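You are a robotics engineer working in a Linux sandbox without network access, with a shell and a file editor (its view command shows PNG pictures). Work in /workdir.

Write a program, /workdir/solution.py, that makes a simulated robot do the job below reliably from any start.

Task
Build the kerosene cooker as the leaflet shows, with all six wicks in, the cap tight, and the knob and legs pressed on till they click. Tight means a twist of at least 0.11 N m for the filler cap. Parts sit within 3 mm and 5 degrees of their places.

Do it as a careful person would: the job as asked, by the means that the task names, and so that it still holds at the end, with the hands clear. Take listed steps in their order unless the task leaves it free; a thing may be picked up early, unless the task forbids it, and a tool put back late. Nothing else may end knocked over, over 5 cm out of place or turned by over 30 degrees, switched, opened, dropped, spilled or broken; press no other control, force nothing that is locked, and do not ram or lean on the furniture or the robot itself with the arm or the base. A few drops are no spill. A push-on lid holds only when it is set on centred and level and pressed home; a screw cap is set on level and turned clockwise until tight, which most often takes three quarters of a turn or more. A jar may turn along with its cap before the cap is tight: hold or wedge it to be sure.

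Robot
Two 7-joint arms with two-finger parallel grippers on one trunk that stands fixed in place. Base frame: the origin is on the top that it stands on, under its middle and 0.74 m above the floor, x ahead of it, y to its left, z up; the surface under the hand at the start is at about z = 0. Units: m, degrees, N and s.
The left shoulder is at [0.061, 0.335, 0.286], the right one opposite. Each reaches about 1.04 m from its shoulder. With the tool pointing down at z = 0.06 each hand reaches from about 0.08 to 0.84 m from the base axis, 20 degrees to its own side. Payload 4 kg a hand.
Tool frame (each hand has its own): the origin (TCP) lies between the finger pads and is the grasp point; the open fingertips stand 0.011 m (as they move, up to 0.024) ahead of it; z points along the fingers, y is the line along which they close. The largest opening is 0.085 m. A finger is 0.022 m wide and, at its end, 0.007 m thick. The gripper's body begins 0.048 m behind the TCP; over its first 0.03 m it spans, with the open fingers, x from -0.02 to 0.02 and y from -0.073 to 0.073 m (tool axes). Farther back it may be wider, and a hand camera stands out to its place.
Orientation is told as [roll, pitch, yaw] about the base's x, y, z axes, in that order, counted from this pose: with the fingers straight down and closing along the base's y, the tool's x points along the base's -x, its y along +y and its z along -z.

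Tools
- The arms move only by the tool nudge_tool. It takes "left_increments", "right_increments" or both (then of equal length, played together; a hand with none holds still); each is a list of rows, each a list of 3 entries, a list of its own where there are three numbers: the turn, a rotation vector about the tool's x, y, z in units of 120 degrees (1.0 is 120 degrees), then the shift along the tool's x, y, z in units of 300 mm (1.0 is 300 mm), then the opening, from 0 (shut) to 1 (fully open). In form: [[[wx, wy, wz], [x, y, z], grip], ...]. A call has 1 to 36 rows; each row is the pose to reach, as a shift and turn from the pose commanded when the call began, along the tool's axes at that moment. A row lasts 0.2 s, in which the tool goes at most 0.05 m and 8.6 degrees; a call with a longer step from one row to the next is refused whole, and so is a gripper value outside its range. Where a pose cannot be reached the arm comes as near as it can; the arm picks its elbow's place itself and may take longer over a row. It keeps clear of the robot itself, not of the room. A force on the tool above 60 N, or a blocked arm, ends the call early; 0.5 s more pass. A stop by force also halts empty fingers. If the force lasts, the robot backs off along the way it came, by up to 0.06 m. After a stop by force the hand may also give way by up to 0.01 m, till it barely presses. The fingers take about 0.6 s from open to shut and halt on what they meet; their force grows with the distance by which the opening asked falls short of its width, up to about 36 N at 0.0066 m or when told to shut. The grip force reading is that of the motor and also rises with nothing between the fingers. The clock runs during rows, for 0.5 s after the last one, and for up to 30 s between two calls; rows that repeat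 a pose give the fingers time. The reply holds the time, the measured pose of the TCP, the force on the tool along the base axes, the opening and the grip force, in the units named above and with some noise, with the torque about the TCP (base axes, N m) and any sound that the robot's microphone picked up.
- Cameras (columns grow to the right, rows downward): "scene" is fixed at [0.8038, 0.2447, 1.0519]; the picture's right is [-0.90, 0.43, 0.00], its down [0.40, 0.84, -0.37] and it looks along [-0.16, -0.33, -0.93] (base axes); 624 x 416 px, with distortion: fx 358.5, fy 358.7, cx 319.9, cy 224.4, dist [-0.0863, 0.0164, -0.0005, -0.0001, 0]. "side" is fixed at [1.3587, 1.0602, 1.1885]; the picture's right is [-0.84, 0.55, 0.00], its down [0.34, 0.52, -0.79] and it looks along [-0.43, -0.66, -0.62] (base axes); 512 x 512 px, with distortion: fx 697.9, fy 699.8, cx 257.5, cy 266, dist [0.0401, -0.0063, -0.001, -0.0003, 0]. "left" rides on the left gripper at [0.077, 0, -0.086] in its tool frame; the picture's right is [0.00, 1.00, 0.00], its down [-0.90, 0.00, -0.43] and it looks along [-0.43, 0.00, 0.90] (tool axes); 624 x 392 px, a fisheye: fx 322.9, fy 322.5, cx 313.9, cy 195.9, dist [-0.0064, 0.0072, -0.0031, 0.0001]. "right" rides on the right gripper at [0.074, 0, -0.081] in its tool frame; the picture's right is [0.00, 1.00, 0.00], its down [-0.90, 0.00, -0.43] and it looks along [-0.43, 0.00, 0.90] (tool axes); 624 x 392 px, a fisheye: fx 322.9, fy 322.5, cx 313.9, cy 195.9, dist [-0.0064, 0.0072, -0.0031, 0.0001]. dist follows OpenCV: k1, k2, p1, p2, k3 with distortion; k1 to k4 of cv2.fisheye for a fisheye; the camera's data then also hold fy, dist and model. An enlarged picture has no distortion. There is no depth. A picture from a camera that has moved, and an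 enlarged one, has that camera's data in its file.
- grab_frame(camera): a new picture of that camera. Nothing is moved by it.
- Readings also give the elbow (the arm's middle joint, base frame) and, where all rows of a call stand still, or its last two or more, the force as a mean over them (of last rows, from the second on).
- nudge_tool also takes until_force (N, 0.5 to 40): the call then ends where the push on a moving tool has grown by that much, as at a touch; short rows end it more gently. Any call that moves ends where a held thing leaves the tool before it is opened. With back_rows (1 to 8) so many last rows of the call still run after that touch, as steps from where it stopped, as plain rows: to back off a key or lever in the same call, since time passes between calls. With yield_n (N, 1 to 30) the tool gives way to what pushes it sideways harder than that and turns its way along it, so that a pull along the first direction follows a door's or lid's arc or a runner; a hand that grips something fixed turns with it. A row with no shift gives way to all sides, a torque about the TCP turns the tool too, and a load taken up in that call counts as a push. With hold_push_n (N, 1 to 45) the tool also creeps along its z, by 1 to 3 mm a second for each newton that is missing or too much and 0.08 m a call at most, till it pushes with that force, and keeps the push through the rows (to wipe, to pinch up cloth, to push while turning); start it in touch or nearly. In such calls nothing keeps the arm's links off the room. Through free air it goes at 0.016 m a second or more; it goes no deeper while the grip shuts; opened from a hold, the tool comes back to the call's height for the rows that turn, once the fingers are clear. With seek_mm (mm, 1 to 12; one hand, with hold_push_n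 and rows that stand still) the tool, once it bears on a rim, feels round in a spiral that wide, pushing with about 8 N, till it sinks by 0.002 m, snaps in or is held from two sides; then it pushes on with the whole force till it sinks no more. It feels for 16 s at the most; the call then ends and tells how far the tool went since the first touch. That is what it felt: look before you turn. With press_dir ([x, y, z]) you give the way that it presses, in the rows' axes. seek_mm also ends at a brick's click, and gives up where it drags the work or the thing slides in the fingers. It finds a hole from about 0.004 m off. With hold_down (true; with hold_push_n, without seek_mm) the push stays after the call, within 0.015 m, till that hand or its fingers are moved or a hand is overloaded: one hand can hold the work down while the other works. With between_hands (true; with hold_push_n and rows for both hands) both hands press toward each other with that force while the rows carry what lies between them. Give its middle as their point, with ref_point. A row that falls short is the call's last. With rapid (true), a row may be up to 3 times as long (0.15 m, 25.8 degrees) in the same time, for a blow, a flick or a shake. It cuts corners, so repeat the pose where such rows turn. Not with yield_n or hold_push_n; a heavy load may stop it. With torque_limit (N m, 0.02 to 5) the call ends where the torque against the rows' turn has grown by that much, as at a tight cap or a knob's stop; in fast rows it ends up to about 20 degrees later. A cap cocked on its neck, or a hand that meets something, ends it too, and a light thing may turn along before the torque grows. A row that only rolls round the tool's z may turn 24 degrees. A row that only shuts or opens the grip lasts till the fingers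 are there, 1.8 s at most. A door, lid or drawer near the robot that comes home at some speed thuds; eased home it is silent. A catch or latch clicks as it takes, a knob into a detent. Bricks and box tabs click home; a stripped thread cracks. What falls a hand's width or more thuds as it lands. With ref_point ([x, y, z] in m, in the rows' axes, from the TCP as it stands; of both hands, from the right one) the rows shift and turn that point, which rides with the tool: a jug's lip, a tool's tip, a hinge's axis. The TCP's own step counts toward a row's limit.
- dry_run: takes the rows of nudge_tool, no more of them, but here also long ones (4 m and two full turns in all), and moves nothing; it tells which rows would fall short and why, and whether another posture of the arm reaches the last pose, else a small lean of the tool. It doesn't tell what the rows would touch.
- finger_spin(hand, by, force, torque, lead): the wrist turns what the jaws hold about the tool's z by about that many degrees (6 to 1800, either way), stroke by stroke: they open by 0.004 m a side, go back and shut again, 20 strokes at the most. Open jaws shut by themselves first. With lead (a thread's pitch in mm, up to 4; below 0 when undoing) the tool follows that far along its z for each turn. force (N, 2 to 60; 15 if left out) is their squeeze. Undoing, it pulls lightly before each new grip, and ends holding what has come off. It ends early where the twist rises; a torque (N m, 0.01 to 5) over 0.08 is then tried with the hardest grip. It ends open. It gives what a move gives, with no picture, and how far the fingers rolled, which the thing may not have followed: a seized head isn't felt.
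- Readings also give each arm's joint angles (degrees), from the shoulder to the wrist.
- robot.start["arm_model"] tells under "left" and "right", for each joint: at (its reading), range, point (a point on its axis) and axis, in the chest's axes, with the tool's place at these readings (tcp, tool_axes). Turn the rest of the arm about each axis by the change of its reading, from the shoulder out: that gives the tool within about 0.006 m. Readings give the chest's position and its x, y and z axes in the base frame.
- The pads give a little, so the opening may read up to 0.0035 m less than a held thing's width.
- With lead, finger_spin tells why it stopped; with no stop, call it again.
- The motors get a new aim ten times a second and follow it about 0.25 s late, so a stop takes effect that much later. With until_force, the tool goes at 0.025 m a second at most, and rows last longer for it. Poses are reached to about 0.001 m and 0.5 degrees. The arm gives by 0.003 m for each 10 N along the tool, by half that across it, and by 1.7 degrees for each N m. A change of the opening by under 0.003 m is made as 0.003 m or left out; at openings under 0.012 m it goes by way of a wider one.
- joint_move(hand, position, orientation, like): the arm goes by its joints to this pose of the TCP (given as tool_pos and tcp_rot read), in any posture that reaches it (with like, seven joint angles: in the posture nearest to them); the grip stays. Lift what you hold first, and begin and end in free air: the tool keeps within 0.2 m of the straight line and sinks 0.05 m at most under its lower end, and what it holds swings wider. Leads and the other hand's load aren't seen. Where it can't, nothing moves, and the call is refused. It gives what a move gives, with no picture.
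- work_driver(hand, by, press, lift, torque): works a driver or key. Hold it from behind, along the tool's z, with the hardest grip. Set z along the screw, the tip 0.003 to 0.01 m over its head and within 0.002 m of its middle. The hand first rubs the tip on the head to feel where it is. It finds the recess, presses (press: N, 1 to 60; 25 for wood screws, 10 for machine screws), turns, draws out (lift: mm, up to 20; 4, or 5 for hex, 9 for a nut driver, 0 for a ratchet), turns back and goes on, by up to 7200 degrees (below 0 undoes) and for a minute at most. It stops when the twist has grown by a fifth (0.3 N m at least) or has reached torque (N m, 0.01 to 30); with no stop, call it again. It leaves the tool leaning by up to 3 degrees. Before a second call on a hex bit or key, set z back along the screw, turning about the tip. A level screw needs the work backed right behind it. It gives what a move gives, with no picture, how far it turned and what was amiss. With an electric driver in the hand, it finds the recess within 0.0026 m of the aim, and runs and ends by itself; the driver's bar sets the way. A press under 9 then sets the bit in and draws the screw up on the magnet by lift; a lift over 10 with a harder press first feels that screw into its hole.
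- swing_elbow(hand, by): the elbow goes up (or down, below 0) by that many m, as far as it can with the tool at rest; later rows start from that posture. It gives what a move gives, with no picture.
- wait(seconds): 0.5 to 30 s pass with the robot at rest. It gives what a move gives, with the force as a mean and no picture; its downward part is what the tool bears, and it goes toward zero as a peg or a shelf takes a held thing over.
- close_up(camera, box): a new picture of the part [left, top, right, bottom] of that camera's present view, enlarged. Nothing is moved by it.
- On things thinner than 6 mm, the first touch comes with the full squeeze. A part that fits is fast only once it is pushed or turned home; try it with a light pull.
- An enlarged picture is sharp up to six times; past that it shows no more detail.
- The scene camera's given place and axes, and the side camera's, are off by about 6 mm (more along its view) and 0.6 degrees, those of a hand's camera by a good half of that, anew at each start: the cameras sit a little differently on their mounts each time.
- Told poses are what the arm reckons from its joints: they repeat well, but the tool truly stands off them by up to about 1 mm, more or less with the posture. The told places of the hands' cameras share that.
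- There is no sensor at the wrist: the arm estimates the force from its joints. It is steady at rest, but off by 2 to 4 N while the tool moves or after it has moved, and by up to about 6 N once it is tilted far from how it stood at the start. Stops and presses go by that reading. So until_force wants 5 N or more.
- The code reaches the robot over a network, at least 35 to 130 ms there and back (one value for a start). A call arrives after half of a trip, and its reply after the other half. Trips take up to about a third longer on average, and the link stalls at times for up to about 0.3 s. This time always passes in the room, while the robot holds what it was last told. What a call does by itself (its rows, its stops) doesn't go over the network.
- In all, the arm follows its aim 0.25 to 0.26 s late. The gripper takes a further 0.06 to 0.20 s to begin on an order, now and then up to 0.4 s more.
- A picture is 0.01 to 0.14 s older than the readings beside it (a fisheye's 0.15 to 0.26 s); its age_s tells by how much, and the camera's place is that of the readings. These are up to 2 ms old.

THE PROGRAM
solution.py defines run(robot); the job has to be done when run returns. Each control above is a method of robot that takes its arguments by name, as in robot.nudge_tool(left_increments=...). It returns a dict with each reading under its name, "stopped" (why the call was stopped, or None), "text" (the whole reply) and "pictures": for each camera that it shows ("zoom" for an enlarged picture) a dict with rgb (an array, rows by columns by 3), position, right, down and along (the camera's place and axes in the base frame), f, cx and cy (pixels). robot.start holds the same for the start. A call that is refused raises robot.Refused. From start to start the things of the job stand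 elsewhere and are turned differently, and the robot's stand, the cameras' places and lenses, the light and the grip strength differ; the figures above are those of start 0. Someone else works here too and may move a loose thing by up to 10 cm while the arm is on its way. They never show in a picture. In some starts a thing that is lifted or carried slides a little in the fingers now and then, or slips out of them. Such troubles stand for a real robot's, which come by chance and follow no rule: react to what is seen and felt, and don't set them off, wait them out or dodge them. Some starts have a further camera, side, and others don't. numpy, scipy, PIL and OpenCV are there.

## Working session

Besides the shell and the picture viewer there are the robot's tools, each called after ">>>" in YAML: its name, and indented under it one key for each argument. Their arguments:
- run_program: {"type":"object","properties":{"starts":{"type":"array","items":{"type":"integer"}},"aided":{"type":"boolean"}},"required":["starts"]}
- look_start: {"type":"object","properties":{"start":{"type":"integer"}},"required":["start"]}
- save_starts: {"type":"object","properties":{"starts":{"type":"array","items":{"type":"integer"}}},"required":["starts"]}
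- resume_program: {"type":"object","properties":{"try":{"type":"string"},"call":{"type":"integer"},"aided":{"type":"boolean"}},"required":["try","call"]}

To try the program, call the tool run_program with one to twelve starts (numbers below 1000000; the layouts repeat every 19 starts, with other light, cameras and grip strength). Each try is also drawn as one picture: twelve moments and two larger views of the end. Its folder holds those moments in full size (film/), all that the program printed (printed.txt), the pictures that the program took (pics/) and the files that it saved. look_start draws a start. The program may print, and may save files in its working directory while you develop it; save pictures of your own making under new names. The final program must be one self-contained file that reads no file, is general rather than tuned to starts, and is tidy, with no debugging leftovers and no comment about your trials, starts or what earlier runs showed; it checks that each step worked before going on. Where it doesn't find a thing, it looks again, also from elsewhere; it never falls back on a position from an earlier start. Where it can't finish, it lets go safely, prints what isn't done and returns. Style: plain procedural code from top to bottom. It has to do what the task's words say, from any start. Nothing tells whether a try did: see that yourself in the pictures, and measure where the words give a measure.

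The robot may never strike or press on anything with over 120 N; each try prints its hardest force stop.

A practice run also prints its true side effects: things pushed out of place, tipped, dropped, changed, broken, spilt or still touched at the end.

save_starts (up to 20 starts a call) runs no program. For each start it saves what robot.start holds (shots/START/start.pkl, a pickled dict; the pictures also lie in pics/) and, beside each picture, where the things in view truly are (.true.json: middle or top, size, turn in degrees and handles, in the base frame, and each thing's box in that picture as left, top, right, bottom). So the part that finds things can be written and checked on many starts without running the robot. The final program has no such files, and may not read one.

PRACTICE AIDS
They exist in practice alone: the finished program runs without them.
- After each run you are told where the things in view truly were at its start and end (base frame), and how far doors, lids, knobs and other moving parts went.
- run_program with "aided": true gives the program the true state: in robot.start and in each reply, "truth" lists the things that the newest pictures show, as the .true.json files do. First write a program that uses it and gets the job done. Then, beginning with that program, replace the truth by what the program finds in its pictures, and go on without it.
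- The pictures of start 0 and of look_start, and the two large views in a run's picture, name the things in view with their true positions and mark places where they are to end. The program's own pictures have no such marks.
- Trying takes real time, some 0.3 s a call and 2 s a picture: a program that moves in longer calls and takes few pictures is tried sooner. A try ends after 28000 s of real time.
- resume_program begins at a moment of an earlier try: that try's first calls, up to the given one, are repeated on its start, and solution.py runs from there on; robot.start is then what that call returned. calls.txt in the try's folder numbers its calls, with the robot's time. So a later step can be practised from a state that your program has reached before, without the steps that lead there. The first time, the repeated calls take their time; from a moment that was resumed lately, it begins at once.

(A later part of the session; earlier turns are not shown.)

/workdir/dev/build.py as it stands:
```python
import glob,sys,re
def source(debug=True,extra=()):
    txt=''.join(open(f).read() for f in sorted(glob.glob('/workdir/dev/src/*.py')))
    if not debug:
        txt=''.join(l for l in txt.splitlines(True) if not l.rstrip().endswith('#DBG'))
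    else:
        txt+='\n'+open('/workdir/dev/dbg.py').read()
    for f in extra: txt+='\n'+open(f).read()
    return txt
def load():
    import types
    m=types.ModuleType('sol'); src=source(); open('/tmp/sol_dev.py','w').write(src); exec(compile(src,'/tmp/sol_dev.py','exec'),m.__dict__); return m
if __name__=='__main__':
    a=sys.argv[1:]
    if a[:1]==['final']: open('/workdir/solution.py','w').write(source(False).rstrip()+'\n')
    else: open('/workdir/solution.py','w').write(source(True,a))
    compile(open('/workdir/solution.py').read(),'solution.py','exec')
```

```bash
cd /workdir/dev; cat src/50_survey.py src/60_find.py
```

```text
# ---------------------------------------------------------------- taking pictures and finding the work

def photograph(camera, point, radius):
    """An enlarged picture of the ball with this radius around a point."""
    lens = S.lens[camera]
    eye = S.mount[camera] if camera == "scene" else tool_pose(camera) @ S.mount[camera]
    local = apply(inverse(eye @ S.mount_error[camera]), point)
    off_axis = np.radians(angle_between(local, UP))
    bend = np.tan if camera == "scene" else float
    size = np.array(lens["rgb"].shape[1::-1])
    centre = np.clip(unit(local[:2]) * lens["f"] * bend(off_axis) + (lens["cx"], lens["cy"]), 20, size - 20)
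    half = np.minimum(max(lens["f"] * bend(np.arctan(radius / np.linalg.norm(local))), 40),
                      np.minimum(centre, size - centre))
    box = np.round([*(centre - half), *(centre + half)]).astype(int).tolist()
    picture = command("close_up", camera=camera, box=box)["pictures"]["zoom"]
    if camera == "scene":
        view = make_view(camera, picture)
    else:
        tool = camera_pose(picture) @ inverse(S.mount[camera])
        tool[:3, 3] = tool_pose(camera)[:3, 3]
        view = make_view(camera, picture, tool, width_of(camera))
    keep_view(view)  #DBG
    return view


def look_pose(hand, point, distance, aside=(0, 0), off_axis=12, yaws=range(0, 360, 15)):
    """A tool pose whose camera looks at a point from about above it, moved aside by (x, y)."""
    cloud, now, choices = obstacles(), joints_of(hand), []
    sight = unit(np.array([*-np.array(aside), -distance])) * distance
    for lean in (0, 15, 30, -15, 45):
        for yaw in yaws:
            T = turn_z(yaw) @ turn_y(lean) @ DOWN
            ray = apply(T @ turn_y(-off_axis), UP * distance)
            T = shifted(T, point - ray - apply(T, S.mount[hand][:3, 3]))
            joints = posture(hand, T)
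            if joints is not None:
                cost = angle_between(ray, sight) / 8 + 2 * strain(joints) + np.abs(joints - now).max() / 90
                choices.append((cost, T, joints))
    for _, T, joints in sorted(choices, key=lambda choice: choice[0]):
        if min(*hand_clearance(T, OPEN, cloud), arm_clearance(hand, joints, cloud)) > 0.02:
            return T
    raise Trouble("no place to look from")


def look_at(hand, point, radius, distance, **where):
    travel(hand, look_pose(hand, point, distance, **where))
    return photograph(hand, point, radius)


def find_layout(camera):
    """Finds the tank, the two boards and the leaflet in a picture of the whole table."""
    for hand in HANDS:
        go_home(hand)
    ahead = np.array([0.45, 0, 0])
    view = photograph(camera, ahead, 0.7) if camera == "scene" else look_at(camera, ahead, 0.7, 0.55)
    score, tank = best_matches("tank", [view], [np.eye(4)], grid((0.5, 0), 0.36, 0.006), 0.006)[0]
    spots = grid(tank[:2, 3], 0.42, 0.008)
    away = np.linalg.norm(spots - tank[:3, 3], axis=1)
    pairs = []
    for first in best_matches("board", [view], [turn_z(a) for a in range(0, 180, 4)],
                              spots[(away > 0.24) & (away < 0.4)], 0.008, 3, 0.1):
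        across = heading(first[1][:3, 3] - tank[:3, 3]) + 90
        pair = [best_matches("board", [view], [turn_z(across + a) for a in range(-24, 25, 2)],
                             grid(near, reach, 0.005), 0.005)[0]
                for near, reach in ((first[1][:2, 3], 0.03), (2 * tank[:2, 3] - first[1][:2, 3], 0.14))]
        pairs.append((pair[0][0] + pair[1][0], sorted((T for _, T in pair), key=lambda T: -T[1, 3])))
    board_score, boards = max(pairs, key=lambda pair: pair[0])
    ahead = unit(np.cross(boards[0][:3, 3] - boards[1][:3, 3], UP))
    leaflet = best_matches("leaflet", [view], [turn_z(heading(ahead) + a) for a in range(-24, 25, 2)],
                           grid(tank[:3, 3] - 0.21 * ahead, 0.16, 0.008), 0.008)[0]
    note("layout", score, board_score, leaflet[0])  #DBG
    if score < 0.15 or board_score < 0.5:
        raise Trouble("the tank and the boards are not in sight")
    S.things = {"tank": ("tank", tank), "left board": ("board", boards[0]), "right board": ("board", boards[1]),
                "leaflet": ("leaflet", leaflet[1])}


def measure_tank(view, near, reach, yaw_known):
    """The tank's pose as one picture has it, with no trust in the camera's mounting."""
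    yaws = np.arange(-6, 7, 3) if yaw_known else np.arange(0, 60, 4)
    rough = best_matches("tank", [view], [pose(turn=near[:3, :3]) @ turn_z(a) for a in yaws],
                         grid(near[:2, 3], reach, 0.003), 0.003)[0][1]
    fits = [fit("tank", rough @ turn_z(a), [view], (5, 5, 6, 1, 1, 4), coarse=1.6 * MM)
            for a in ([0] if yaw_known else range(0, 360, 60))]
    note("tank", [round(q, 2) for _, q in fits], fmt(max(fits, key=lambda found: found[1])[0]))  #DBG
    return max(fits, key=lambda found: found[1])


def calibrate(hand, yaw_known):
    """Looks at the tank from several sides, which tells how the hand's camera really sits."""
    make_way(hand)
    seen, tank = [], S.things["tank"][1]
    outward = heading(tank[:3, 3] - S.shoulder[hand]) + 180
    side = 1 if joints_of(hand)[6] * JOINT_SIGNS[hand][6] < 0 else -1
    for turn, distance, off_axis in ((105, 0.27, 14), (35, 0.2, 24), (-35, 0.26, 8), (-105, 0.21, 22)):
        view = look_at(hand, apply(tank, UP * 0.06), 0.115 if seen else 0.14, distance, off_axis=off_axis,
                       yaws=[outward + side * turn + a for a in (-10, 0, 10)])
        T, share = measure_tank(view, tank, 0.018 if seen else 0.11, yaw_known or bool(seen))
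        if share > 0.5:
            seen.append((view.told, inverse(eye_pose(view)) @ T))
            tank = pose((*T[:2, 3], 0)) @ turn_z(heading(T[:3, 0]))
    if len(seen) < 3:
        raise Trouble("the tank does not show clearly")

    def unpack(x):
        return pose(x[:3] * MM) @ turn_by(np.radians(x[3:6])), tank @ pose(x[6:9] * MM) @ turn_z(x[9])

    def misfit(x):
        error, T = unpack(x)
        rows = [x[:3] / 5, x[3:6] / 0.6, [x[8] / 0.4]]
        for told, in_camera in seen:
            off = pose(-UP * 0.07) @ inverse(T) @ told @ error @ in_camera @ pose(UP * 0.07)
            rows += [off[:3, 3] / (0.25 * MM), np.degrees(rotvec_of(off)) / 0.1]
        return np.concatenate(rows)

    solved = least_squares(misfit, np.zeros(10))
    S.mount_error[hand], tank = unpack(solved.x)
    S.things["tank"] = ("tank", tank)
    note("calibration", hand, np.round(solved.x, 2), np.round(solved.fun[7:].reshape(-1, 6) * ([.25] * 3 + [.1] * 3), 2).tolist(), fmt(tank))  #DBG


def survey_views(hand, centre, reach=0.26):
    """Two wide pictures of the table around a point, from places some way apart."""
    outward, distance = heading(np.array(centre) - S.shoulder[hand]) + 180, 0.18 + reach
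    return [look_at(hand, np.array([*centre[:2], 0.0]), 1.12 * reach, distance, off_axis=9,
                    aside=polar(0.27 * distance, outward + turn)) for turn in (70, -70)]


def set_up(robot):
    S.robot, S.reading = robot, dict(robot.start)
    S.things, S.held, S.done, S.last_seen, S.shunned = {}, {}, [], {}, []
    S.clicks, S.bumps = 0, 0
    S.opening = {hand: OPEN for hand in HANDS}
    S.shoulder = {hand: np.array([*robot.start["arm_model"][hand]["point"][0][:2], 0])
                  + robot.start["chest position"] for hand in HANDS}
    S.lens = robot.start["pictures"]
    S.mount = {hand: inverse(tool_pose(hand)) @ camera_pose(S.lens[hand]) for hand in HANDS}
    S.mount["scene"] = camera_pose(S.lens["scene"])
    S.mount_error = {camera: np.eye(4) for camera in S.mount}


# ---------------------------------------------------------------- finding the parts

CAN_LIE = ("cap", "knob", "wick", "leg", "small sleeve", "wide sleeve", "shield")
CAN_FLIP = ("cap", "knob", "spreader", "ring")


def others_than(*names):
    carried = [held.name for held in S.held.values()]
    return [(kind, T) for name, (kind, T) in S.things.items()
            if name not in names and name not in carried and len(SHAPES[kind].solids)]


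def stance_at(kind, toward, tilt):
    """A pose with the thing's middle at the origin."""
    return turn_z(toward) @ turn_y(tilt) @ pose(-UP * SHAPES[kind].height / 2)


def level_ways(kind, spots, turn_step):
    """The ways a thing can rest on a level floor over these spots, as (stances, spots, penalty):
    upright, upside down and on its side."""
    form, ways = SHAPES[kind], []
    levels = np.array([floor_under(spots, 0.004), floor_under(spots, -0.004)])
    for level in np.unique(levels):
        floor = spots[(levels == level).any(axis=0)] + UP * level
        ways.append(([stance_at(kind, 0, 0)], floor + UP * form.height / 2, 0))
        if kind in CAN_FLIP:
            ways.append(([stance_at(kind, 0, 180)], floor + UP * form.height / 2, 0.02 if kind in CAN_LIE else 0.12))
        if kind in CAN_LIE:
            ways.append(([stance_at(kind, a, 90) for a in np.arange(0, 360, turn_step)], floor + UP * form.radius, 0.02))
    return ways


def height_map(name, spots, reach, cell):
    """How high all but one thing stand around the spots, as an image, and each spot's index in it."""
    low, high = spots.min(axis=0), spots.max(axis=0)
    cells = grid((low + high) / 2, (high - low).max() / 2 + reach + 2 * cell, cell)
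    count = round(np.sqrt(len(cells)))
    heights, cloud = floor_under(cells).astype(np.float32), obstacles([name], posts=False)
    cloud = cloud[((cloud > cells[0]) & (cloud < cells[-1]))[:, :2].all(axis=1)]
    index = [np.round((points - cells[0]) / cell).astype(int) @ (1, count, 0) for points in (cloud, spots)]
    np.maximum.at(heights, index[0], cloud[:, 2])
    return cv2.morphologyEx(heights.reshape(count, count), cv2.MORPH_CLOSE, np.ones((3, 3))), index[1]


def leaning_ways(name, kind, spots, turn_step):
    """The ways a thing can rest on edges and on other things: let down on them at each tilt, it
    stays at those tilts at which its middle comes lowest."""
    form, cell = SHAPES[kind], 0.003
    heights, index = height_map(name, spots, size_of(kind), cell)
    window = np.ones((2 * int(size_of(kind) / cell) + 1,) * 2)
    uneven = cv2.morphologyEx(heights, cv2.MORPH_GRADIENT, window).ravel()[index] > 0.004
    spots, index = spots[uneven], index[uneven]
    surface = surface_points(kind, min(form.radius, 0.012))
    tilts = np.linspace(-180, 180, 4 * round(90 / max(turn_step / 2, 4)), endpoint=False)
    ways = [([], [], penalty) for penalty in (0.03, 0.05, 0.04 if kind in CAN_LIE else 0.13)]
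    for toward in np.arange(0, 180, turn_step) if len(spots) else ():
        stances, lifts = [stance_at(kind, toward, tilt) for tilt in tilts], []
        for stance in stances:
            points = apply(stance, surface)
            points = points[points[:, 2].argsort()]
            under, lowest = np.unique(np.round(points / cell).astype(int) @ (1, len(heights), 0), return_index=True)
            lifts.append((heights.ravel()[under[:, None] + index] - points[lowest, 2:].astype(np.float32)).max(axis=0))
        stable = np.less(lifts, np.minimum(np.roll(lifts, 1, axis=0), np.roll(lifts, -1, axis=0)))
        for tilt, stance, lift, stays in zip(np.abs(tilts), stances, lifts, stable):
            if tilt % 90 == 0:
                stays &= lift > floor_under(spots) + (form.radius if tilt == 90 else form.height / 2) + 0.003
            if stays.any() and (tilt <= 90 or kind in CAN_FLIP):
                way = ways[int(tilt / 90 + 0.5)]
                way[0].append(stance)
                way[1].append(spots[stays] + UP * lift[stays, None])
    return [way for way in ways if way[0]]


def overlap(kind, T, others):
    """The share of a thing in this pose that would lie inside other things."""
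    core = apply(T, [(x + dx, y + dy, z) for inner, outer, z0, z1, x, y in SHAPES[kind].solids
                     for z in np.linspace(z0, z1, int((z1 - z0) / 0.005) + 3)[1:-1]
                     for dx, dy, _ in around((inner + outer) / 2, z, int(outer / MM) + 1)])
    inside = np.zeros(len(core), bool)
    for other, U in others:
        inner, outer, z0, z1, x, y = SHAPES[other].solids.T[:, :, None]
        px, py, pz = apply(inverse(U), core).T
        away = np.hypot(px - x, py - y)
        inside |= ((away >= inner) & (away < outer) & (pz > z0) & (pz < z1)).any(axis=0)
    return inside.mean()


def refit(name, kind, T, views, slack=3.0):
    """Measures a resting thing anew, starting from a pose that is right to about slack mm. A tipped
    one is taken to stand on its lowest point, unless that is well off the floor."""
    form, others, fits = SHAPES[kind], others_than(name), []
    swing = np.degrees(slack * MM / max(form.radius, form.height / 2))
    pivot = pose(middle_of(kind, T)) @ turn_z(heading(T[:3, 2]))
    level = min(tilt_of(T) % 90, -tilt_of(T) % 90) < 1.5
    if level and apply(T, SURFACES[kind])[:, 2].min() < floor_under(pivot[:3, 3], 0.005) + 0.002:
        return fit(kind, T, views, (slack, slack, 0.15, 0.15, 0.15, swing), pivot, others, slack / 2.5 * MM)
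    for over in (0, -1, 1, -2, 2):
        start = pivot @ turn_y(over * min(swing + 1, 6)) @ inverse(pivot) @ T
        foot = min(apply(start, SURFACES[kind]), key=lambda point: point[2])
        gap = min((foot[2] - floor_under(foot, margin) for margin in (-0.003, 0.003)), key=abs)
        down = UP * gap * (abs(gap) < 0.005)
        spread = (slack, slack, 0.3 if abs(gap) < 0.005 else slack, swing, swing, swing)
        U, share = fit(kind, shifted(start, -down), views, spread, pose(foot - down, pivot[:3, :3]), others,
                       slack / 2.5 * MM)
        fits.append((U, share - 0.005 * abs(over)))
    return max(fits, key=lambda found: found[1])


def shade_of(kind, T, views, others):
    """How well a thing in this pose shows its colour, from 0 to 1."""
    form, shades = SHAPES[look_of(kind, T)], []
    colour, points = form.colour, apply(T, form.face)
    for view in views if colour else ():
        pixels = project(view, points[in_sight(view, points, others)])
        shades += list(sample(colour_field(view, colour), pixels[None])[0]) if len(pixels) else []
    return np.mean(shades) if shades else 0.5


def best_ways(name, kind, views, spots, step, count=1, most=1.0):
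    """The best rough (score, penalty, pose) matches for each way of resting whose penalty is not
    over most, best first."""
    form, rough = SHAPES[kind], []
    turns = np.clip(round(3 * max(form.radius, form.height / 2) / step), 12, 36 if form.radius > 0.01 else 90)
    ways = level_ways(kind, spots, 360 / turns) + (leaning_ways(name, kind, spots, 360 / turns) if most > 0.02 else [])
    for stances, places, penalty in [way for way in ways if way[2] <= most]:
        for score, T in best_matches("ring band" if kind == "ring" else kind, views, stances, places, step, count, 0.02):
            if kind == "ring":
                score, T = best_matches(kind, views, [T @ turn_z(a) for a in range(0, 120, 2)],
                                        grid((0, 0), step, step / 2), step)[0]
            rough.append((score - penalty - min(overlap(kind, T, others_than(name)), 0.3), penalty, T))
    return sorted(rough, key=lambda match: -match[0])


def settle_on(name, kind, views, near, reach, step):
    """Tries every way of resting close to a point. Returns the best score and pose."""
    others, found = others_than(name), []
    rough = best_ways(name, kind, views, grid(near, reach, step), step)
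    for first, penalty, T in [match for match in rough[:4] if match[0] > 0.6 * rough[0][0]] or rough[:1]:
        T, share = refit(name, kind, T, views, 1.5 * step / MM)
        found.append((0.75 * share + 0.25 * first + 0.3 * (shade_of(kind, T, views, others) - 0.7) - penalty
                      - min(2 * overlap(kind, T, others), 0.5), T))
        note("   cand", kind, first, share, shade_of(kind, T, views, others), overlap(kind, T, others), found[-1][0], fmt(T)) if getattr(S, "verbose", 0) else 0  #DBG
    return max(found, key=lambda match: match[0])


def search(name, kind, views, centre, reach, count=3, anywhere=False):
    """Likely poses of a thing in wide pictures of the table around a point, as (score, pose), best
    first. Unless it may be anywhere, it is taken to stand clear of the other things."""
    form = SHAPES[kind]
    step = np.clip(size_of(kind) / 12, 0.0025, 0.006)
    spots = grid(centre, reach, step)
    for other, T in () if anywhere else others_than(name, "ring"):
        if tilt_of(T) < 45:
            spots = spots[np.linalg.norm((spots - T[:3, 3])[:, :2], axis=1) > SHAPES[other].radius + 0.5 * form.radius]
    places, found = [], []
    for most in (0.02, 1.0):
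        rough = best_ways(name, kind, views, spots, step, count, most)
        enough = len(found) + count
        for score, _, T in rough:
            middle = middle_of(kind, T)
            if (score >= min(0.6 * rough[0][0], rough[0][0]) and len(found) < enough
                    and all(np.linalg.norm(middle - other) > 2 * step for other in places)):
                places.append(middle)
                found.append(settle_on(name, kind, views, middle, 3 * step, step / 2))
                if found[-1][0] > 0.65:
                    break
        if max(score for score, _ in found) > 0.5:
            break
    return sorted(found, key=lambda match: -match[0])


def hole_rows_brightness(T, views):
    """How bright the small sleeve is where its rows of holes should run; they lie nearer its foot."""
    shades = []
    for view in views:
        facing = heading(apply(inverse(T), eye_pose(view)[:3, 3]))
        points = [(*polar(24.45, facing + a), 10.3 + 7 * row) for a in range(-40, 41, 2) for row in range(7)]
        shades.append(np.log(sample(view.rgb, project(view, apply(T, np.array(points) * MM))[None]) + 10).mean())
    return np.mean(shades)


def gleam_at_top(T, views):
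    """How broad a lying leg's gleam is where its thin pin should be."""
    across = unit(np.cross(T[:3, 2], UP))
    points = np.array([apply(T, UP * z * MM) + across * y * MM for z in range(110, 117) for y in np.arange(-6, 6, 0.3)])
    return np.mean([sample(colour_field(view, "white"), project(view, points)[None]) for view in views])


def right_way_round(name, kind, T, views):
    """Turns a thing's pose end for end where its bore or its holes show that it lies the other way."""
    flipped = end_for_end(kind, T)
    if kind == "small sleeve" and tilt_of(T) > 45:
        note("holes", hole_rows_brightness(T, views), hole_rows_brightness(flipped, views))  #DBG
        return min((T, flipped), key=lambda U: hole_rows_brightness(U, views))
    if look_of(kind, T) == "leg gleam":
        note("pin", gleam_at_top(T, views), gleam_at_top(flipped, views))  #DBG
        return min((T, flipped), key=lambda U: gleam_at_top(U, views))
    if kind + " bore" not in SHAPES:
        return T
    facing = [(unit(eye_pose(view)[:3, 3] - U[:3, 3]) @ -U[:3, 2], k, view)
              for k, U in enumerate((T, flipped)) for view in views]
    squareness, end, view = max(facing, key=lambda choice: choice[0])
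    if squareness < 0.3:
        return T
    share = fit(kind + " bore", (T, flipped)[end], [view], (0.4, 0.4, 0.4, 1, 1, 1), coarse=0.3 * MM)[1]
    note("bore", name, end, share, squareness)  #DBG
    return (T, flipped)[end if share > 0.45 else 1 - end]


def nearest_hand(point):
    return min(HANDS, key=lambda hand: np.linalg.norm(S.shoulder[hand] - point))


def examine(name, kind, near):
    """Looks closely at a thing from two sides. Returns whether it is there, and notes its pose."""
    hand = nearest_hand(near)
    make_way(hand)
    toward = heading(S.shoulder[hand] - near)
    radius = size_of(kind) + 0.02
    views = [look_at(hand, near, radius, 0.19 + radius, aside=polar(0.13, toward + turn)) for turn in (60, -60)]
    score, T = settle_on(name, kind, views, near, 0.016, 0.0016)
    T, share = refit(name, kind, T, views, 1.0)
    note("examine", name, score, share, fmt(T))  #DBG
    if score > 0.4:
        if kind + " bore" in SHAPES and abs(T[2, 2]) < 0.5:
            aside = max((0.16 * T[:2, 2], -0.16 * T[:2, 2]), key=lambda way: way @ (S.shoulder[hand] - near)[:2])
            views = [look_at(hand, middle_of(kind, T), radius, 0.19 + radius, aside=aside)]
            T = refit(name, kind, T, views, 1.0)[0]
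        S.things[name] = (kind, right_way_round(name, kind, T, views))
    return score > 0.4


def find(name, kind):
    """Looks for a thing that is not where it was: first around there, then all over the table."""
    S.things.pop(name, None)
    tank, left, right = (S.things[thing][1][:3, 3] for thing in ("tank", "left board", "right board"))
    places = [tank, left, right] + [(board + S.shoulder[hand] * (1, 1, 0)) / 2
                                    for board, hand in ((left, "left"), (right, "right"))]
    last = S.last_seen.get(name, tank) * (1, 1, 0)
    tried = []
    for k, centre in enumerate([last] + sorted(places, key=lambda place: np.linalg.norm(place - last))):
        hand = nearest_hand(centre)
        make_way(hand)
        reach = 0.25 if k else 0.15
        views = survey_views(hand, centre, reach)
        for score, T in search(name, kind, views, centre, reach, 4, anywhere=True)[:3]:
            middle = middle_of(kind, T)
            note("find", name, score, fmt(T))  #DBG
            if score > 0.25 and all(np.linalg.norm(middle - other) > 0.012 for other in tried):
                tried.append(middle)
                if examine(name, kind, middle):
                    return
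    raise Trouble(f"the {name} is nowhere to be seen")


def survey_board(hand, views, row, kinds):
    """Notes where a board, its row of holders and the parts on and around it stand."""
    board = S.things[hand + " board"][1]
    board = best_matches("board", views, [pose(turn=board[:3, :3]) @ turn_z(a) for a in range(-5, 6)],
                         grid(board[:2, 3], 0.04, 0.003), 0.003)[0][1]
    board = fit("board", board, views, (3, 3, 0.1, 0.05, 0.05, 1), coarse=2 * MM)[0]
    S.things[hand + " board"] = ("board", board)
    score, T = best_matches(row + " row", views, [pose(UP * BOARD_TOP, board[:3, :3]) @ turn_z(a) for a in (0, 90)],
                            grid(board[:2, 3], 0.17, 0.002), 0.002)[0]
    T, share = fit(row + " row", T, views, (2, 2, 0.3, 0.1, 0.1, 1.5), coarse=1.2 * MM)
    note(row, score, share, fmt(inverse(board) @ T))  #DBG
    for k, y in enumerate(ROWS[row]):
        place = pose(apply(T, (0, y * MM, 0)) * (1, 1, 0) + UP * BOARD_TOP)
        S.things[f"{row} {k + 1}"], S.things[f"{row} holder {k + 1}"] = (row, place), (row + " holder", place)
    for kind in kinds:
        score, T = search(kind, kind, views, board[:2, 3], 0.26)[0]
        S.last_seen[kind] = board[:3, 3]
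        note(kind, score, fmt(T))  #DBG
        if score > 0.35:
            S.things[kind] = (kind, T)
```

```bash
cd /workdir/dev; cat src/30_vision.py; cat why.py; cat dbg.py; cat e9.py
```

```text
# ---------------------------------------------------------------- reading pictures

def camera_pose(picture):
    u, _, v = np.linalg.svd(np.c_[picture["right"], picture["down"], picture["along"]])
    return pose(picture["position"], u @ v)


def make_view(camera, picture, tool=None, width=None):
    rgb = picture["rgb"].astype(np.float32)
    told = camera_pose(picture) if tool is None else tool @ S.mount[camera]
    return SimpleNamespace(camera=camera, told=told, f=picture["f"], rgb=rgb, maps={},
                           centre=np.array([picture["cx"], picture["cy"]]), tool=tool, width=width)


def eye_pose(view):
    return view.told @ S.mount_error[view.camera]


def project(view, points):
    local = apply(inverse(eye_pose(view)), points)
    return local[..., :2] / np.maximum(local[..., 2:], 1e-3) * view.f + view.centre


def pixel_size(view, point):
    return max(apply(inverse(eye_pose(view)), point)[2], 0.02) / view.f


def sample(image, pixels):
    pixels = np.asarray(pixels, np.float32)
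    return cv2.remap(image, pixels[..., 0], pixels[..., 1], cv2.INTER_LINEAR, borderMode=cv2.BORDER_CONSTANT)


def gradients(view, blur):
    """Colour gradients along columns and rows, as a share of the brightness nearby."""
    blur = 2 ** (round(2 * np.log2(max(blur, 1))) / 2)
    if blur not in view.maps:
        smooth = cv2.GaussianBlur(view.rgb, (0, 0), blur)
        size = int(12 * blur) | 1
        level = cv2.blur(cv2.blur(smooth, (size, size)), (size, size)) + 20
        view.maps[blur] = [cv2.Sobel(smooth, -1, dx, 1 - dx) * (blur / 8) / level for dx in (1, 0)]
    return view.maps[blur]


def edge_field(view, blur):
    """Per pixel: how surely an edge runs there, times (cos, sin) of twice its normal's angle."""
    key = ("edges", round(2 * np.log2(max(blur, 1))))
    if key not in view.maps:
        gx, gy = gradients(view, blur / 1.4)
        xx, yy, xy = (gx * gx).sum(axis=2), (gy * gy).sum(axis=2), (gx * gy).sum(axis=2)
        field = np.dstack([xx - yy, 2 * xy]) / (xx + yy + 0.07 ** 2)[..., None]
        view.maps[key] = cv2.GaussianBlur(field, (0, 0), max(blur / 2, 0.5))
    return view.maps[key]


def colour_field(view, colour):
    """Per pixel: how well it shows a colour, from 0 to 1, judged against the rest of the picture."""
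    if colour not in view.maps:
        log = np.log(cv2.GaussianBlur(view.rgb, (0, 0), 1) + 10)
        r, g, b = np.moveaxis(log - np.median(log[::4, ::4], axis=(0, 1)), 2, 0)
        amount = {"red": (r - 2 * g + b - 0.15) / 0.3, "green": (g - r - 0.15) / 0.25,
                  "white": np.minimum((b - 0.1) / 0.3, (b - r + 0.02) / 0.12), "bright": (r - 0.02) / 0.15,
                  "dark": (-r - 0.25) / 0.35}[colour]
        view.maps[colour] = np.clip(amount, 0, 1)
    return view.maps[colour]


def in_sight(view, points, others=()):
    """Which points lie in the picture and are hidden neither by the fingers nor by other things."""
    eye = eye_pose(view)[:3, 3]
    pixels = project(view, points)
    free = ((pixels > 3) & (pixels < np.array(view.rgb.shape[1::-1]) - 4)).all(axis=1)
    if view.tool is not None:
        to_tool = inverse(view.tool)
        free &= ~behind_boxes(apply(to_tool, points), apply(to_tool, eye), finger_screen(view.width))
    for kind, T in others:
        to_thing = inverse(T)
        free &= ~behind_solids(apply(to_thing, points), apply(to_thing, eye), SHAPES[kind].solids, 0.1 * MM)
    return free


def edge_normals(view, T, points, tangents):
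    pixels = project(view, apply(T, points))
    along = unit(project(view, apply(T, points + 0.2 * MM * tangents)) - pixels)
    return pixels, np.c_[-along[:, 1], along[:, 0]]


def scan(kind, views, stance, spots, step):
    """Scores, about 0 to 1, for a thing in a pose that is shifted by each of the spots in turn."""
    kind = look_of(kind, stance)
    form, scores = SHAPES[kind], np.zeros(len(spots))
    tiles = (spots - spots.min(axis=0)) // max(0.1, 40 * step) @ (1, 100, 10000)
    for tile in np.unique(tiles):
        chosen = tiles == tile
        centre = spots[chosen].mean(axis=0)
        T, offsets = shifted(stance, centre), spots[chosen] - centre
        for view in views:
            eye = eye_pose(view)
            points, tangents = outline(kind, T, eye[:3, 3], max(form.radius, form.height / 2) / 5)
            if len(points) < 4:
                continue
            nx, ny = edge_normals(view, T, points, tangents)[1].T
            wanted = np.c_[nx * nx - ny * ny, 2 * nx * ny].astype(np.float32).ravel()
            field = edge_field(view, step / 2 / pixel_size(view, centre))
            score = look_up(view, field, apply(T, points), offsets).reshape(len(offsets), -1) @ wanted / len(points)
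            if form.colour:
                shade = look_up(view, colour_field(view, form.colour), apply(T, form.face), offsets).mean(axis=1)
                score = score * (0.5 + 0.5 * shade) + 0.15 * shade
            scores[chosen] += score / len(views)
    return scores


def look_up(view, image, points, offsets):
    """An image's values at each point (columns) shifted by each offset (rows)."""
    eye = eye_pose(view)
    x, y, z = (apply(inverse(eye), points).T.astype(np.float32)[:, None]
               + (offsets @ eye[:3, :3]).T.astype(np.float32)[:, :, None])
    scale, (cx, cy) = np.float32(view.f) / np.maximum(z, 1e-3), view.centre.astype(np.float32)
    return cv2.remap(image, x * scale + cx, y * scale + cy, cv2.INTER_LINEAR)


def best_matches(kind, views, stances, spots, step, count=1, apart=0.0):
    """The best-scoring (score, pose) pairs; with apart, no two of them nearer than that. The spots
    are the same for all the stances, or a list with an array for each."""
    found, best = [], []
    for stance, places in zip(stances, spots if isinstance(spots, list) else [spots] * len(stances)):
        scores = scan(kind, views, stance, places, step)
        for _ in range(count):
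            k = scores.argmax()
            found.append((scores[k], stance, places[k]))
            scores[np.linalg.norm(places - places[k], axis=1) < max(apart, 3 * step)] = -1
    for score, stance, place in sorted(found, key=lambda match: -match[0]):
        if len(best) < count and all(np.linalg.norm(place - other) >= apart for _, _, other in best):
            best.append((score, stance, place))
    return [(score, shifted(stance, place)) for score, stance, place in best]


def match_edges(kind, T, view, scale, others):
    """Pairs each visible outline point with the nearest clear edge across it."""
    form = SHAPES[kind]
    points, tangents = outline(kind, T, eye_pose(view)[:3, 3], max(form.radius, form.height / 2) / 16, 20)
    free = in_sight(view, apply(T, points), others)
    points, tangents = points[free], tangents[free]
    if len(points) < 6:
        return None
    pixels, normals = edge_normals(view, T, points, tangents)
    blur = max(scale / pixel_size(view, middle_of(kind, T)), 1)
    reach = np.linspace(-5, 5, 21) * blur
    line = pixels[:, None] + normals[:, None] * reach[:, None]
    gx, gy = (sample(g, line) for g in gradients(view, blur))
    nx, ny = normals.T[:, :, None, None]
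    across, along = np.linalg.norm(gx * nx + gy * ny, axis=2), np.linalg.norm(gx * ny - gy * nx, axis=2)
    before, here, after = across[:, :-2], across[:, 1:-1], across[:, 2:]
    sure = (here >= before) * (here > after) * (here > 1.8 * along[:, 1:-1]) * here ** 2 / (here ** 2 + 0.035 ** 2)
    row, best = np.arange(len(points)), (sure * np.exp(-(reach[1:-1] / blur) ** 2 / 18)).argmax(axis=1)
    before, here, after = before[row, best], here[row, best], after[row, best]
    offset = reach[best + 1] + blur / 4 * np.clip((after - before) / (2 * here - before - after + 1e-9), -1, 1)
    return SimpleNamespace(view=view, points=points, normals=normals, edges=pixels + normals * offset[:, None],
                           offset=offset, sure=sure[row, best], blur=blur)


def fit(kind, start, views, spread, frame=None, others=(), coarse=0.8 * MM):
    """Moves a thing's outline onto the pictures' edges. spread tells how far the start pose may be
    off, in mm along and degrees about the axes of frame. Of several views each may be a little out
    of place itself. Returns the pose and the share of its outline that lies on an edge."""
    kind = look_of(kind, start)
    frame = pose(middle_of(kind, start), start[:3, :3]) if frame is None else frame
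    in_frame = inverse(frame) @ start
    spread = np.array(spread) * np.repeat([MM, np.radians(1)], 3)
    plays = [eye_pose(view)[:3, :2] * MM * (len(views) > 1) for view in views]

    def moved(x):
        T = frame @ pose(x[:3] * spread[:3]) @ turn_by(x[3:6] * spread[3:]) @ in_frame
        return T, [shifted(T, play @ shift) for play, shift in zip(plays, x[6:].reshape(-1, 2))]

    def match_all(x, scale):
        return [match_edges(kind, T, view, scale, others) for T, view in zip(moved(x)[1], views)]

    def misses(x, matches):
        return np.concatenate([((project(m.view, apply(T, m.points)) - m.edges) * m.normals).sum(axis=1)
                               for T, m in zip(moved(x)[1], matches) if m])

    finest = max(min(pixel_size(view, middle_of(kind, start)) for view in views), SHAPES[kind].grain - 0.3 * MM)
    scales = [coarse / 2 ** k for k in range(6) if coarse / 2 ** k > 1.3 * finest] + [finest]
    x = np.zeros(6 + 2 * len(views))
    ones = np.eye(len(x))
    for scale in np.repeat(scales, 3):
        matches = match_all(x, scale)
        if not any(matches):
            return start, 0.0
        blur = np.concatenate([np.full(len(m.sure), m.blur) for m in matches if m])
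        worth = np.concatenate([m.sure * min(1, 60 / len(m.sure)) / (0.7 * m.blur) ** 2 for m in matches if m])
        miss = misses(x, matches)
        slope = np.stack([(misses(x + 1e-3 * e, matches) - miss) / 1e-3 for e in ones], axis=1)
        change = np.zeros(len(x))
        for width in (4, 2.5, 1.6, 1.6):
            weight = worth / (1 + ((miss + slope @ change) / (width * blur)) ** 2) ** 2
            change = -np.linalg.solve(slope.T * weight @ slope + ones, slope.T * weight @ miss + x)
        x += change
    hits = [m.sure * np.exp(-(m.offset / (1.6 * m.blur)) ** 2) for m in match_all(x, SHAPES[kind].grain) if m]
    return moved(x)[0], float(sum(map(np.sum, hits)) / max(sum(map(len, hits)), 20))
import build,sys,time,pickle,collections; M=build.load(); globals().update(M.__dict__)
M.note=lambda *a: None
def load(run,call):
    st=pickle.load(open('/workdir/shots/%d/start.pkl'%(int(run.split('start')[1])%19),'rb'))
    restore(SimpleNamespace(start=st),run,call); del S.robot
def reasons(hand,tools,width,cloud,above):
    c=collections.Counter()
    for T in tools:
        if abs(T[2,1])>=.2 or T[2,2]>=-.45: continue
        j=posture(hand,T)
        if j is None or posture(hand,shifted(T,UP*above)) is None: c['reach']+=1; continue
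        gap,floor=hand_clearance(T,width,cloud)
        if floor<.8*MM: c['floor%.0f'%(floor/MM)]+=1
        elif gap<1.2*MM: c['gap']+=1
        elif arm_clearance(hand,j,cloud)<.015: c['arm']+=1
        elif lift_needed(T,hand_boxes(width),cloud[cloud[:,2]>T[2,3]-.01],.7*MM)>0: c['over']+=1
        else: c['OK']+=1
    return dict(c)
def why(name):
    kind,T=S.things[name]; cloud=obstacles([name]); job=[j for j in STEPS if j.name==name][0]
    print(name,fmt(T),'tank',fmt(S.things['tank'][1]))
    ends=[T,end_for_end(kind,T)] if kind=='wick' else [T]
    starts=[level_sideways(kind,e)@s for e in ends for s in spins_of(kind)]
    for g in GRIPS[kind]:
        out=[]
        for h in HANDS:
            p=reasons(h,[s@g.tool for s in starts],min(g.thickness+.007,OPEN),cloud,HOVER)
            if p: out.append('%s pick %s place %s'%(h[0],p,reasons(h,[seat_of(job)@s@g.tool for s in spins_of(kind)],g.release,cloud,hover_height(job))))
        if out: print('  lean',g.lean,g.from_top,' | '.join(out))
if sys.argv[0].endswith('why.py'):
    import re
    for a in sys.argv[1:]:
        run,name=a.split(':'); name=name.replace('_',' ')
        call=[int(l[1:].split()[0]) for l in open('/workdir/runs/'+run+'/notes.txt') if 'FAILED '+name in l][0]
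        load(run,call); why(name)
np.set_printoptions(suppress=True, linewidth=200, legacy='1.25')
def overlay(view, items, scale=1, others=()):
    im=cv2.resize(np.clip(view.rgb[...,::-1],0,255).astype(np.uint8),None,fx=scale,fy=scale,interpolation=cv2.INTER_CUBIC)
    for kind,T in items:
        f=SHAPES[kind]
        P=apply(T,outline(kind,T,eye_pose(view)[:3,3],max(f.radius,f.height/2)/10)[0]); P=P[in_sight(view,P,others)]
        for u,v in (project(view,P)+.5)*scale-.5:
            cv2.circle(im,(int(u*16),int(v*16)),16,(255,0,255),-1,cv2.LINE_AA,4)
    return im
def fmt(T):
    return '[%.1f %.1f %.1f] tilt %.1f hd %.0f yaw %.1f'%(*(T[:3,3]*1000),tilt_of(T),heading(T[:3,2]),heading(T[:3,0]))
import pickle as _pk, time as _tm
_T0=_tm.time(); _VIEWS=[]; _N=[0]; _LOG=[]; _FIRST=[True]
def note(*a):
    line=' '.join(str(round(float(x),3)) if isinstance(x,(float,np.floating)) else str(x) for x in a)
    line='[%d t%.0f r%.0f v%d] '%(_N[0],getattr(S,'reading',{}).get('time',0),_tm.time()-_T0,len(_VIEWS)-1)+line
    if hasattr(S,'robot'):
        open('notes.txt','a').write(line+'\n')
    else: print(line)
def trace(name,arguments,reply):
    _N[0]+=1
    with open('state.pkl','ab') as f: _pk.dump((_N[0]-1,_pk.dumps({k:v for k,v in S.__dict__.items() if k not in('robot','reading') and (k!='lens' or _N[0]==1 or _FIRST[0])})),f)
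    _FIRST[0]=False
    h=arguments.get('hand') or next((k[:-11] for k in arguments if k.endswith('_increments')),None)
    if name in('close_up','grab_frame'): return
    h=h or 'left'
    opts={k:v for k,v in arguments.items() if not k.endswith('_increments') and k not in('like','orientation','position')}
    extra=[l for l in reply['text'].split('\n') if not l.startswith(('time','left_','right_','chest','left joints','right joints'))]
    T=tool_pose(h)
    open('trace.txt','a').write('%d t%.1f %s %s n%d %s p%s rot%s F%s M%s w%.1f g%.0f j7 %.0f sw %.0f %s\n'%(_N[0],reply['time'],name,h,len(arguments.get(h+'_increments',[])),opts,np.round(T[:3,3]*1000,1),reply[h+'_tcp_rot'],reply[h+'_wrist_force'],reply[h+'_wrist_torque'],reply[h+'_gripper_width']*1000,reply[h+'_finger_force'],joints_of(h)[6],swivel_of(h),extra))
def keep_view(view):
    d=dict(view.__dict__); d['rgb']=view.rgb.astype(np.uint8); d['maps']={}
    d['things']=dict(S.things); d['held']={k:dict(v.__dict__) for k,v in S.held.items()}; d['mount_error']=dict(S.mount_error); d['truth']=S.reading.get('truth'); d['call']=_N[0]
    _VIEWS.append(1)
    with open('views.pkl','ab') as f: _pk.dump(d,f)
def load_views(run):
    out=[]
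    with open(run+'/views.pkl','rb') as f:
        while True:
            try: d=_pk.load(f)
            except EOFError: return out
            d['rgb']=d['rgb'].astype(np.float32); out.append(SimpleNamespace(**d))

def restore(robot,run,call):
    """state as it was when call+1 was made"""
    S.robot,S.reading=robot,dict(robot.start); _N[0]=call
    import os; S.shunned=[]; S.bumps=0
    if os.path.exists('/workdir/runs/'+run+'/state.pkl'):
        with open('/workdir/runs/'+run+'/state.pkl','rb') as f:
            while True:
                try: n,d=_pk.load(f)
                except EOFError: break
                if n>call: break
                S.__dict__.update(_pk.loads(d))
    else:
        st=_pk.load(open('/workdir/shots/%s/start.pkl'%run.split('start')[1],'rb'))
        set_up(SimpleNamespace(start=st)); S.robot,S.reading=robot,dict(robot.start)
        v=[v for v in load_views('/workdir/runs/'+run) if v.call<=call][-1]
        S.things=v.things; S.held={k:SimpleNamespace(**h) for k,h in v.held.items()}; S.mount_error=v.mount_error
        S.opening={h:0 if h in S.held else width_of(h) for h in HANDS}
import random as _rnd
_play=play; _D=SimpleNamespace(at=None,rng=None)
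def play(hand,path,**options):
    if _D.at is not None and hand in S.held and not options and len(path)>7 and np.linalg.norm((path[-1]-tool_pose(hand))[:2,3])>.05:
        k=min(int(_D.at*len(path)),len(path)-1,30); _D.at=None
        start=inverse(tool_pose(hand)); rows=[]; w=min(S.held[hand].width+.012,OPEN)
        for i,T in enumerate((path+[path[-1]]*4)[:k+4]):
            st=start@T; rows.append([(np.degrees(rotvec_of(st))/120).tolist(),(st[:3,3]/.3).tolist(),w/OPEN if i>=k else 0])
        note('DROP',S.held[hand].name,k,len(path),fmt(path[k]@S.held[hand].pose))
        reply=command('nudge_tool',**{hand+'_increments':rows}); S.opening[hand]=w
        rise(hand,.04); set_opening(hand,0)
        return dict(reply,stopped='the held thing left the tool')
    return _play(hand,path,**options)
def run(robot):
    set_up(robot); rng=_rnd.Random(str(robot.start['left_tool_pos'])+str(robot.start['pictures']['scene']['f'])+SALT)
    survey()
    for job in STEPS:
        _D.at=rng.uniform(.1,FAR) if rng.random()<CHANCE.get(job.kind,.5) else None
        try: complete(job)
        except Trouble as e:
            print('FAILED',job.name,e); note('FAILED',job.name,e); put_back_loads(); S.bumps=0
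    note('end',len(S.done))
def print(*a): note('print:',*a) if 'FAILED' not in a else __builtins__['print'](*a) if isinstance(__builtins__,dict) else __builtins__.print(*a)
SALT='a'; FAR=1.0; CHANCE={'wick':.35,'leg':.55}
```

```bash
cd /workdir/dev; grep -H FAILED ../runs/020_*/notes.txt | sed 's#../runs/##' | cut -c1-140; python3 build.py; ls ../runs | tail -20
```

```text
020_start0/notes.txt:[363 t803 r1555 v100] FAILED leg 3 there is no way to grip the leg 3
020_start10/notes.txt:[203 t502 r917 v61] FAILED wick 5 there is no way to grip the wick 5
020_start10/notes.txt:[451 t1013 r1862 v136] FAILED leg 3 there is no way to grip the leg 3
020_start12/notes.txt:[311 t722 r1333 v89] FAILED leg 1 there is no way to grip the leg 1
020_start12/notes.txt:[425 t991 r1818 v130] FAILED leg 3 the leg 3 could not be fitted
020_start14/notes.txt:[265 t652 r1245 v77] FAILED small sleeve there is no way to grip the small sleeve
020_start14/notes.txt:[317 t758 r1492 v93] FAILED spreader there is no way to grip the spreader
020_start4/notes.txt:[185 t628 r1227 v58] FAILED wick 2 no place to look from
020_start4/notes.txt:[642 t1776 r3809 v180] FAILED leg 1 there is no way to grip the leg 1
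020_start4/notes.txt:[834 t2251 r4714 v253] FAILED leg 3 the leg 3 could not be fitted
020_start4/notes.txt:[933 t2490 r5126 v276] FAILED ring the ring could not be fitted
020_start8/notes.txt:[200 t495 r932 v56] FAILED small sleeve there is no way to grip the small sleeve
020_start8/notes.txt:[244 t585 r1157 v72] FAILED spreader there is no way to grip the spreader
018_start13
018_start15
018_start16
018_start18
018_start2
018_start4
019_start1
019_start10
019_start12
019_start14
019_start3
019_start6
019_start7
019_start8
020_start0
020_start10
020_start12
020_start14
020_start4
020_start8
```

```bash
cd /workdir/dev; timeout 550 python3 why.py 020_start0:leg_3 020_start10:wick_5 020_start10:leg_3 020_start12:leg_1 020_start14:small_sleeve 020_start4:leg_1 020_start8:small_sleeve 2>&1 | cut -c1-220
```

```text
leg 3 [594.8 63.6 5.8] tilt 89.8 hd 152 yaw 152.4 tank [605.1 -60.1 0.9] tilt 0.0 hd 0 yaw 159.0
  lean 28 True l pick {'reach': 1} place {'OK': 12, 'gap': 4, 'reach': 8} | r pick {'floor-44': 1} place {'OK': 9, 'gap': 5, 'reach': 10}
  lean -28 True l pick {'reach': 1} place {'reach': 9, 'OK': 11, 'gap': 4} | r pick {'floor-13': 1} place {'reach': 12, 'OK': 9, 'gap': 3}
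  lean 50 True l pick {'reach': 1} place {'OK': 7, 'gap': 5, 'reach': 12} | r pick {'over': 1} place {'OK': 4, 'gap': 7, 'reach': 13}
  lean 56 True l pick {'over': 1} place {'OK': 7, 'gap': 4, 'reach': 13} | r pick {'over': 1} place {'OK': 4, 'gap': 6, 'reach': 14}
  lean 61 True l pick {'over': 1} place {'reach': 15, 'OK': 5, 'gap': 4} | r pick {'over': 1} place {'OK': 4, 'gap': 4, 'reach': 16}
  lean 90 True l pick {'reach': 1} place {} | r pick {'over': 1} place {}
wick 5 [560.6 190.3 3.8] tilt 90.1 hd -91 yaw 89.4 tank [545.1 46.4 -0.1] tilt 0.0 hd 0 yaw -102.7
  lean 28 True l pick {'floor-105': 1, 'floor-46': 1} place {'OK': 19, 'reach': 5} | r pick {'floor-105': 1, 'reach': 1} place {'OK': 18, 'reach': 6}
  lean -28 True l pick {'floor-76': 1, 'floor-7': 1} place {'OK': 23, 'reach': 1} | r pick {'floor-76': 1, 'reach': 1} place {'reach': 6, 'OK': 18}
  lean 50 True l pick {'floor-47': 1, 'gap': 1} place {'arm': 1, 'reach': 12, 'gap': 4, 'OK': 7} | r pick {'floor-47': 1, 'reach': 1} place {'OK': 12, 'reach': 12}
  lean 56 True l pick {'floor-54': 1, 'gap': 1} place {'arm': 2, 'reach': 14, 'gap': 4, 'OK': 4} | r pick {'floor-54': 1, 'reach': 1} place {'reach': 14, 'OK': 9, 'arm': 1}
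  lean 61 True l pick {'floor-54': 1, 'gap': 1} place {'reach': 17, 'gap': 4, 'OK': 2, 'arm': 1} | r pick {'floor-54': 1, 'reach': 1} place {'reach': 15, 'gap': 4, 'arm': 2, 'OK': 3}
  lean 90 True l pick {'floor-54': 1, 'floor-8': 1} place {} | r pick {'floor-54': 1, 'reach': 1} place {}
leg 3 [342.0 -35.8 6.1] tilt 90.1 hd 22 yaw -158.2 tank [544.7 46.6 -0.4] tilt 0.0 hd 0 yaw -102.7
  lean 28 True l pick {'floor-115': 1} place {'OK': 15, 'reach': 4, 'gap': 5} | r pick {'reach': 1} place {'OK': 14, 'gap': 6, 'reach': 4}
  lean -28 True l pick {'floor-62': 1} place {'gap': 8, 'OK': 15, 'reach': 1} | r pick {'reach': 1} place {'gap': 6, 'OK': 13, 'reach': 5}
  lean 50 True l pick {'floor-58': 1} place {'arm': 1, 'reach': 12, 'gap': 5, 'OK': 6} | r pick {'floor-58': 1} place {'OK': 9, 'gap': 4, 'reach': 11}
  lean 56 True l pick {'floor-32': 1} place {'reach': 15, 'gap': 5, 'arm': 1, 'OK': 3} | r pick {'floor-32': 1} place {'reach': 14, 'OK': 5, 'gap': 4, 'arm': 1}
  lean 61 True l pick {'floor-21': 1} place {'reach': 16, 'gap': 6, 'OK': 1, 'arm': 1} | r pick {'floor-21': 1} place {'reach': 16, 'OK': 3, 'gap': 5}
  lean 90 True l pick {'gap': 1} place {} | r pick {'gap': 1} place {}
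leg 1 [613.3 245.4 15.0] tilt 90.0 hd -107 yaw -106.8 tank [499.8 -19.8 -0.8] tilt 0.0 hd 0 yaw 2.7
  lean 28 True l pick {'floor-82': 1} place {'reach': 5, 'OK': 13, 'gap': 6} | r pick {'floor-82': 1} place {'reach': 9, 'OK': 7, 'gap': 8}
  lean -28 True l pick {'floor-41': 1} place {'gap': 6, 'OK': 12, 'reach': 6} | r pick {'reach': 1} place {'gap': 8, 'reach': 10, 'OK': 6}
  lean 50 True l pick {'floor-24': 1} place {'reach': 11, 'OK': 5, 'gap': 8} | r pick {'floor-24': 1} place {'reach': 12, 'arm': 1, 'gap': 11}
  lean 56 True l pick {'floor-10': 1} place {'reach': 14, 'OK': 5, 'gap': 5} | r pick {'floor-10': 1} place {'reach': 12, 'arm': 1, 'OK': 1, 'gap': 10}
  lean 61 True l pick {'gap': 1} place {'reach': 16, 'OK': 4, 'gap': 4} | r pick {'gap': 1} place {'reach': 17, 'OK': 1, 'gap': 6}
  lean 90 True l pick {'gap': 1} place {} | r pick {'reach': 1} place {}
small sleeve [656.1 -531.0 24.8] tilt 89.9 hd 117 yaw 117.2 tank [483.1 -22.5 -0.4] tilt 0.0 hd 0 yaw 92.4
  lean 28 True l pick {'reach': 1} place {'OK': 18, 'arm': 2, 'reach': 4} | r pick {'floor-28': 1} place {'OK': 19, 'reach': 5}
  lean -28 True l pick {'reach': 1} place {'arm': 3, 'reach': 4, 'OK': 17} | r pick {'reach': 1} place {'OK': 23, 'reach': 1}
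  lean 50 True l pick {'reach': 1} place {'gap': 12, 'reach': 12} | r pick {'gap': 1} place {'reach': 12, 'gap': 12}
  lean 56 True l pick {'reach': 1} place {'gap': 10, 'reach': 14} | r pick {'gap': 1} place {'reach': 14, 'gap': 10}
  lean 61 True l pick {'reach': 1} place {'reach': 16, 'gap': 8} | r pick {'gap': 1} place {'reach': 17, 'gap': 7}
  lean 90 True l pick {'reach': 1} place {} | r pick {'OK': 1} place {}
  lean -33 True l pick {'reach': 1} place {'gap': 18, 'reach': 6} | r pick {'gap': 1} place {'gap': 18, 'reach': 6}
  lean -40 True l pick {'reach': 1} place {'reach': 8, 'gap': 16} | r pick {'gap': 1} place {'gap': 16, 'reach': 8}
leg 1 [315.1 -154.1 6.0] tilt 90.1 hd 88 yaw -92.3 tank [518.6 0.1 -0.3] tilt 0.0 hd 0 yaw -178.9
  lean 28 True l pick {'floor-36': 1} place {'OK': 11, 'reach': 7, 'gap': 6} | r pick {'floor-36': 1} place {'OK': 14, 'gap': 6, 'reach': 4}
  lean -28 True l pick {'reach': 1} place {'reach': 8, 'gap': 5, 'OK': 11} | r pick {'reach': 1} place {'gap': 8, 'OK': 15, 'reach': 1}
  lean 50 True l pick {'gap': 1} place {'OK': 5, 'reach': 12, 'gap': 7} | r pick {'gap': 1} place {'OK': 5, 'reach': 12, 'gap': 7}
  lean 56 True l pick {'reach': 1} place {'OK': 5, 'reach': 13, 'gap': 6} | r pick {'gap': 1} place {'reach': 15, 'OK': 4, 'gap': 5}
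  lean 61 True l pick {'reach': 1} place {'gap': 6, 'OK': 2, 'reach': 16} | r pick {'gap': 1} place {'reach': 17, 'OK': 4, 'gap': 3}
  lean 90 True l pick {'reach': 1} place {} | r pick {'gap': 1} place {}
small sleeve [595.0 -239.2 33.5] tilt 90.0 hd -16 yaw -16.1 tank [537.0 38.5 0.0] tilt 0.0 hd 0 yaw 0.5
  lean 28 True l pick {'reach': 1} place {'reach': 5, 'OK': 19} | r pick {'reach': 1} place {'reach': 8, 'OK': 16}
  lean -28 True l pick {'reach': 1} place {'OK': 18, 'reach': 6} | r pick {'reach': 1} place {'OK': 15, 'reach': 9}
  lean 50 True l pick {'reach': 1} place {'reach': 12, 'gap': 12} | r pick {'reach': 1} place {'reach': 12, 'gap': 12}
  lean 56 True l pick {'reach': 1} place {'reach': 15, 'gap': 9} | r pick {'reach': 1} place {'reach': 13, 'gap': 11}
  lean 61 True l pick {'reach': 1} place {'reach': 16, 'gap': 8} | r pick {'reach': 1} place {'reach': 15, 'gap': 9}
  lean 90 True l pick {'reach': 1} place {} | r pick {'OK': 1} place {}
  lean -33 True l pick {'reach': 1} place {'gap': 16, 'reach': 8} | r pick {'reach': 1} place {'gap': 14, 'reach': 10}
  lean -40 True l pick {'reach': 1} place {'gap': 15, 'reach': 9} | r pick {'reach': 1} place {'gap': 13, 'reach': 11}
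```

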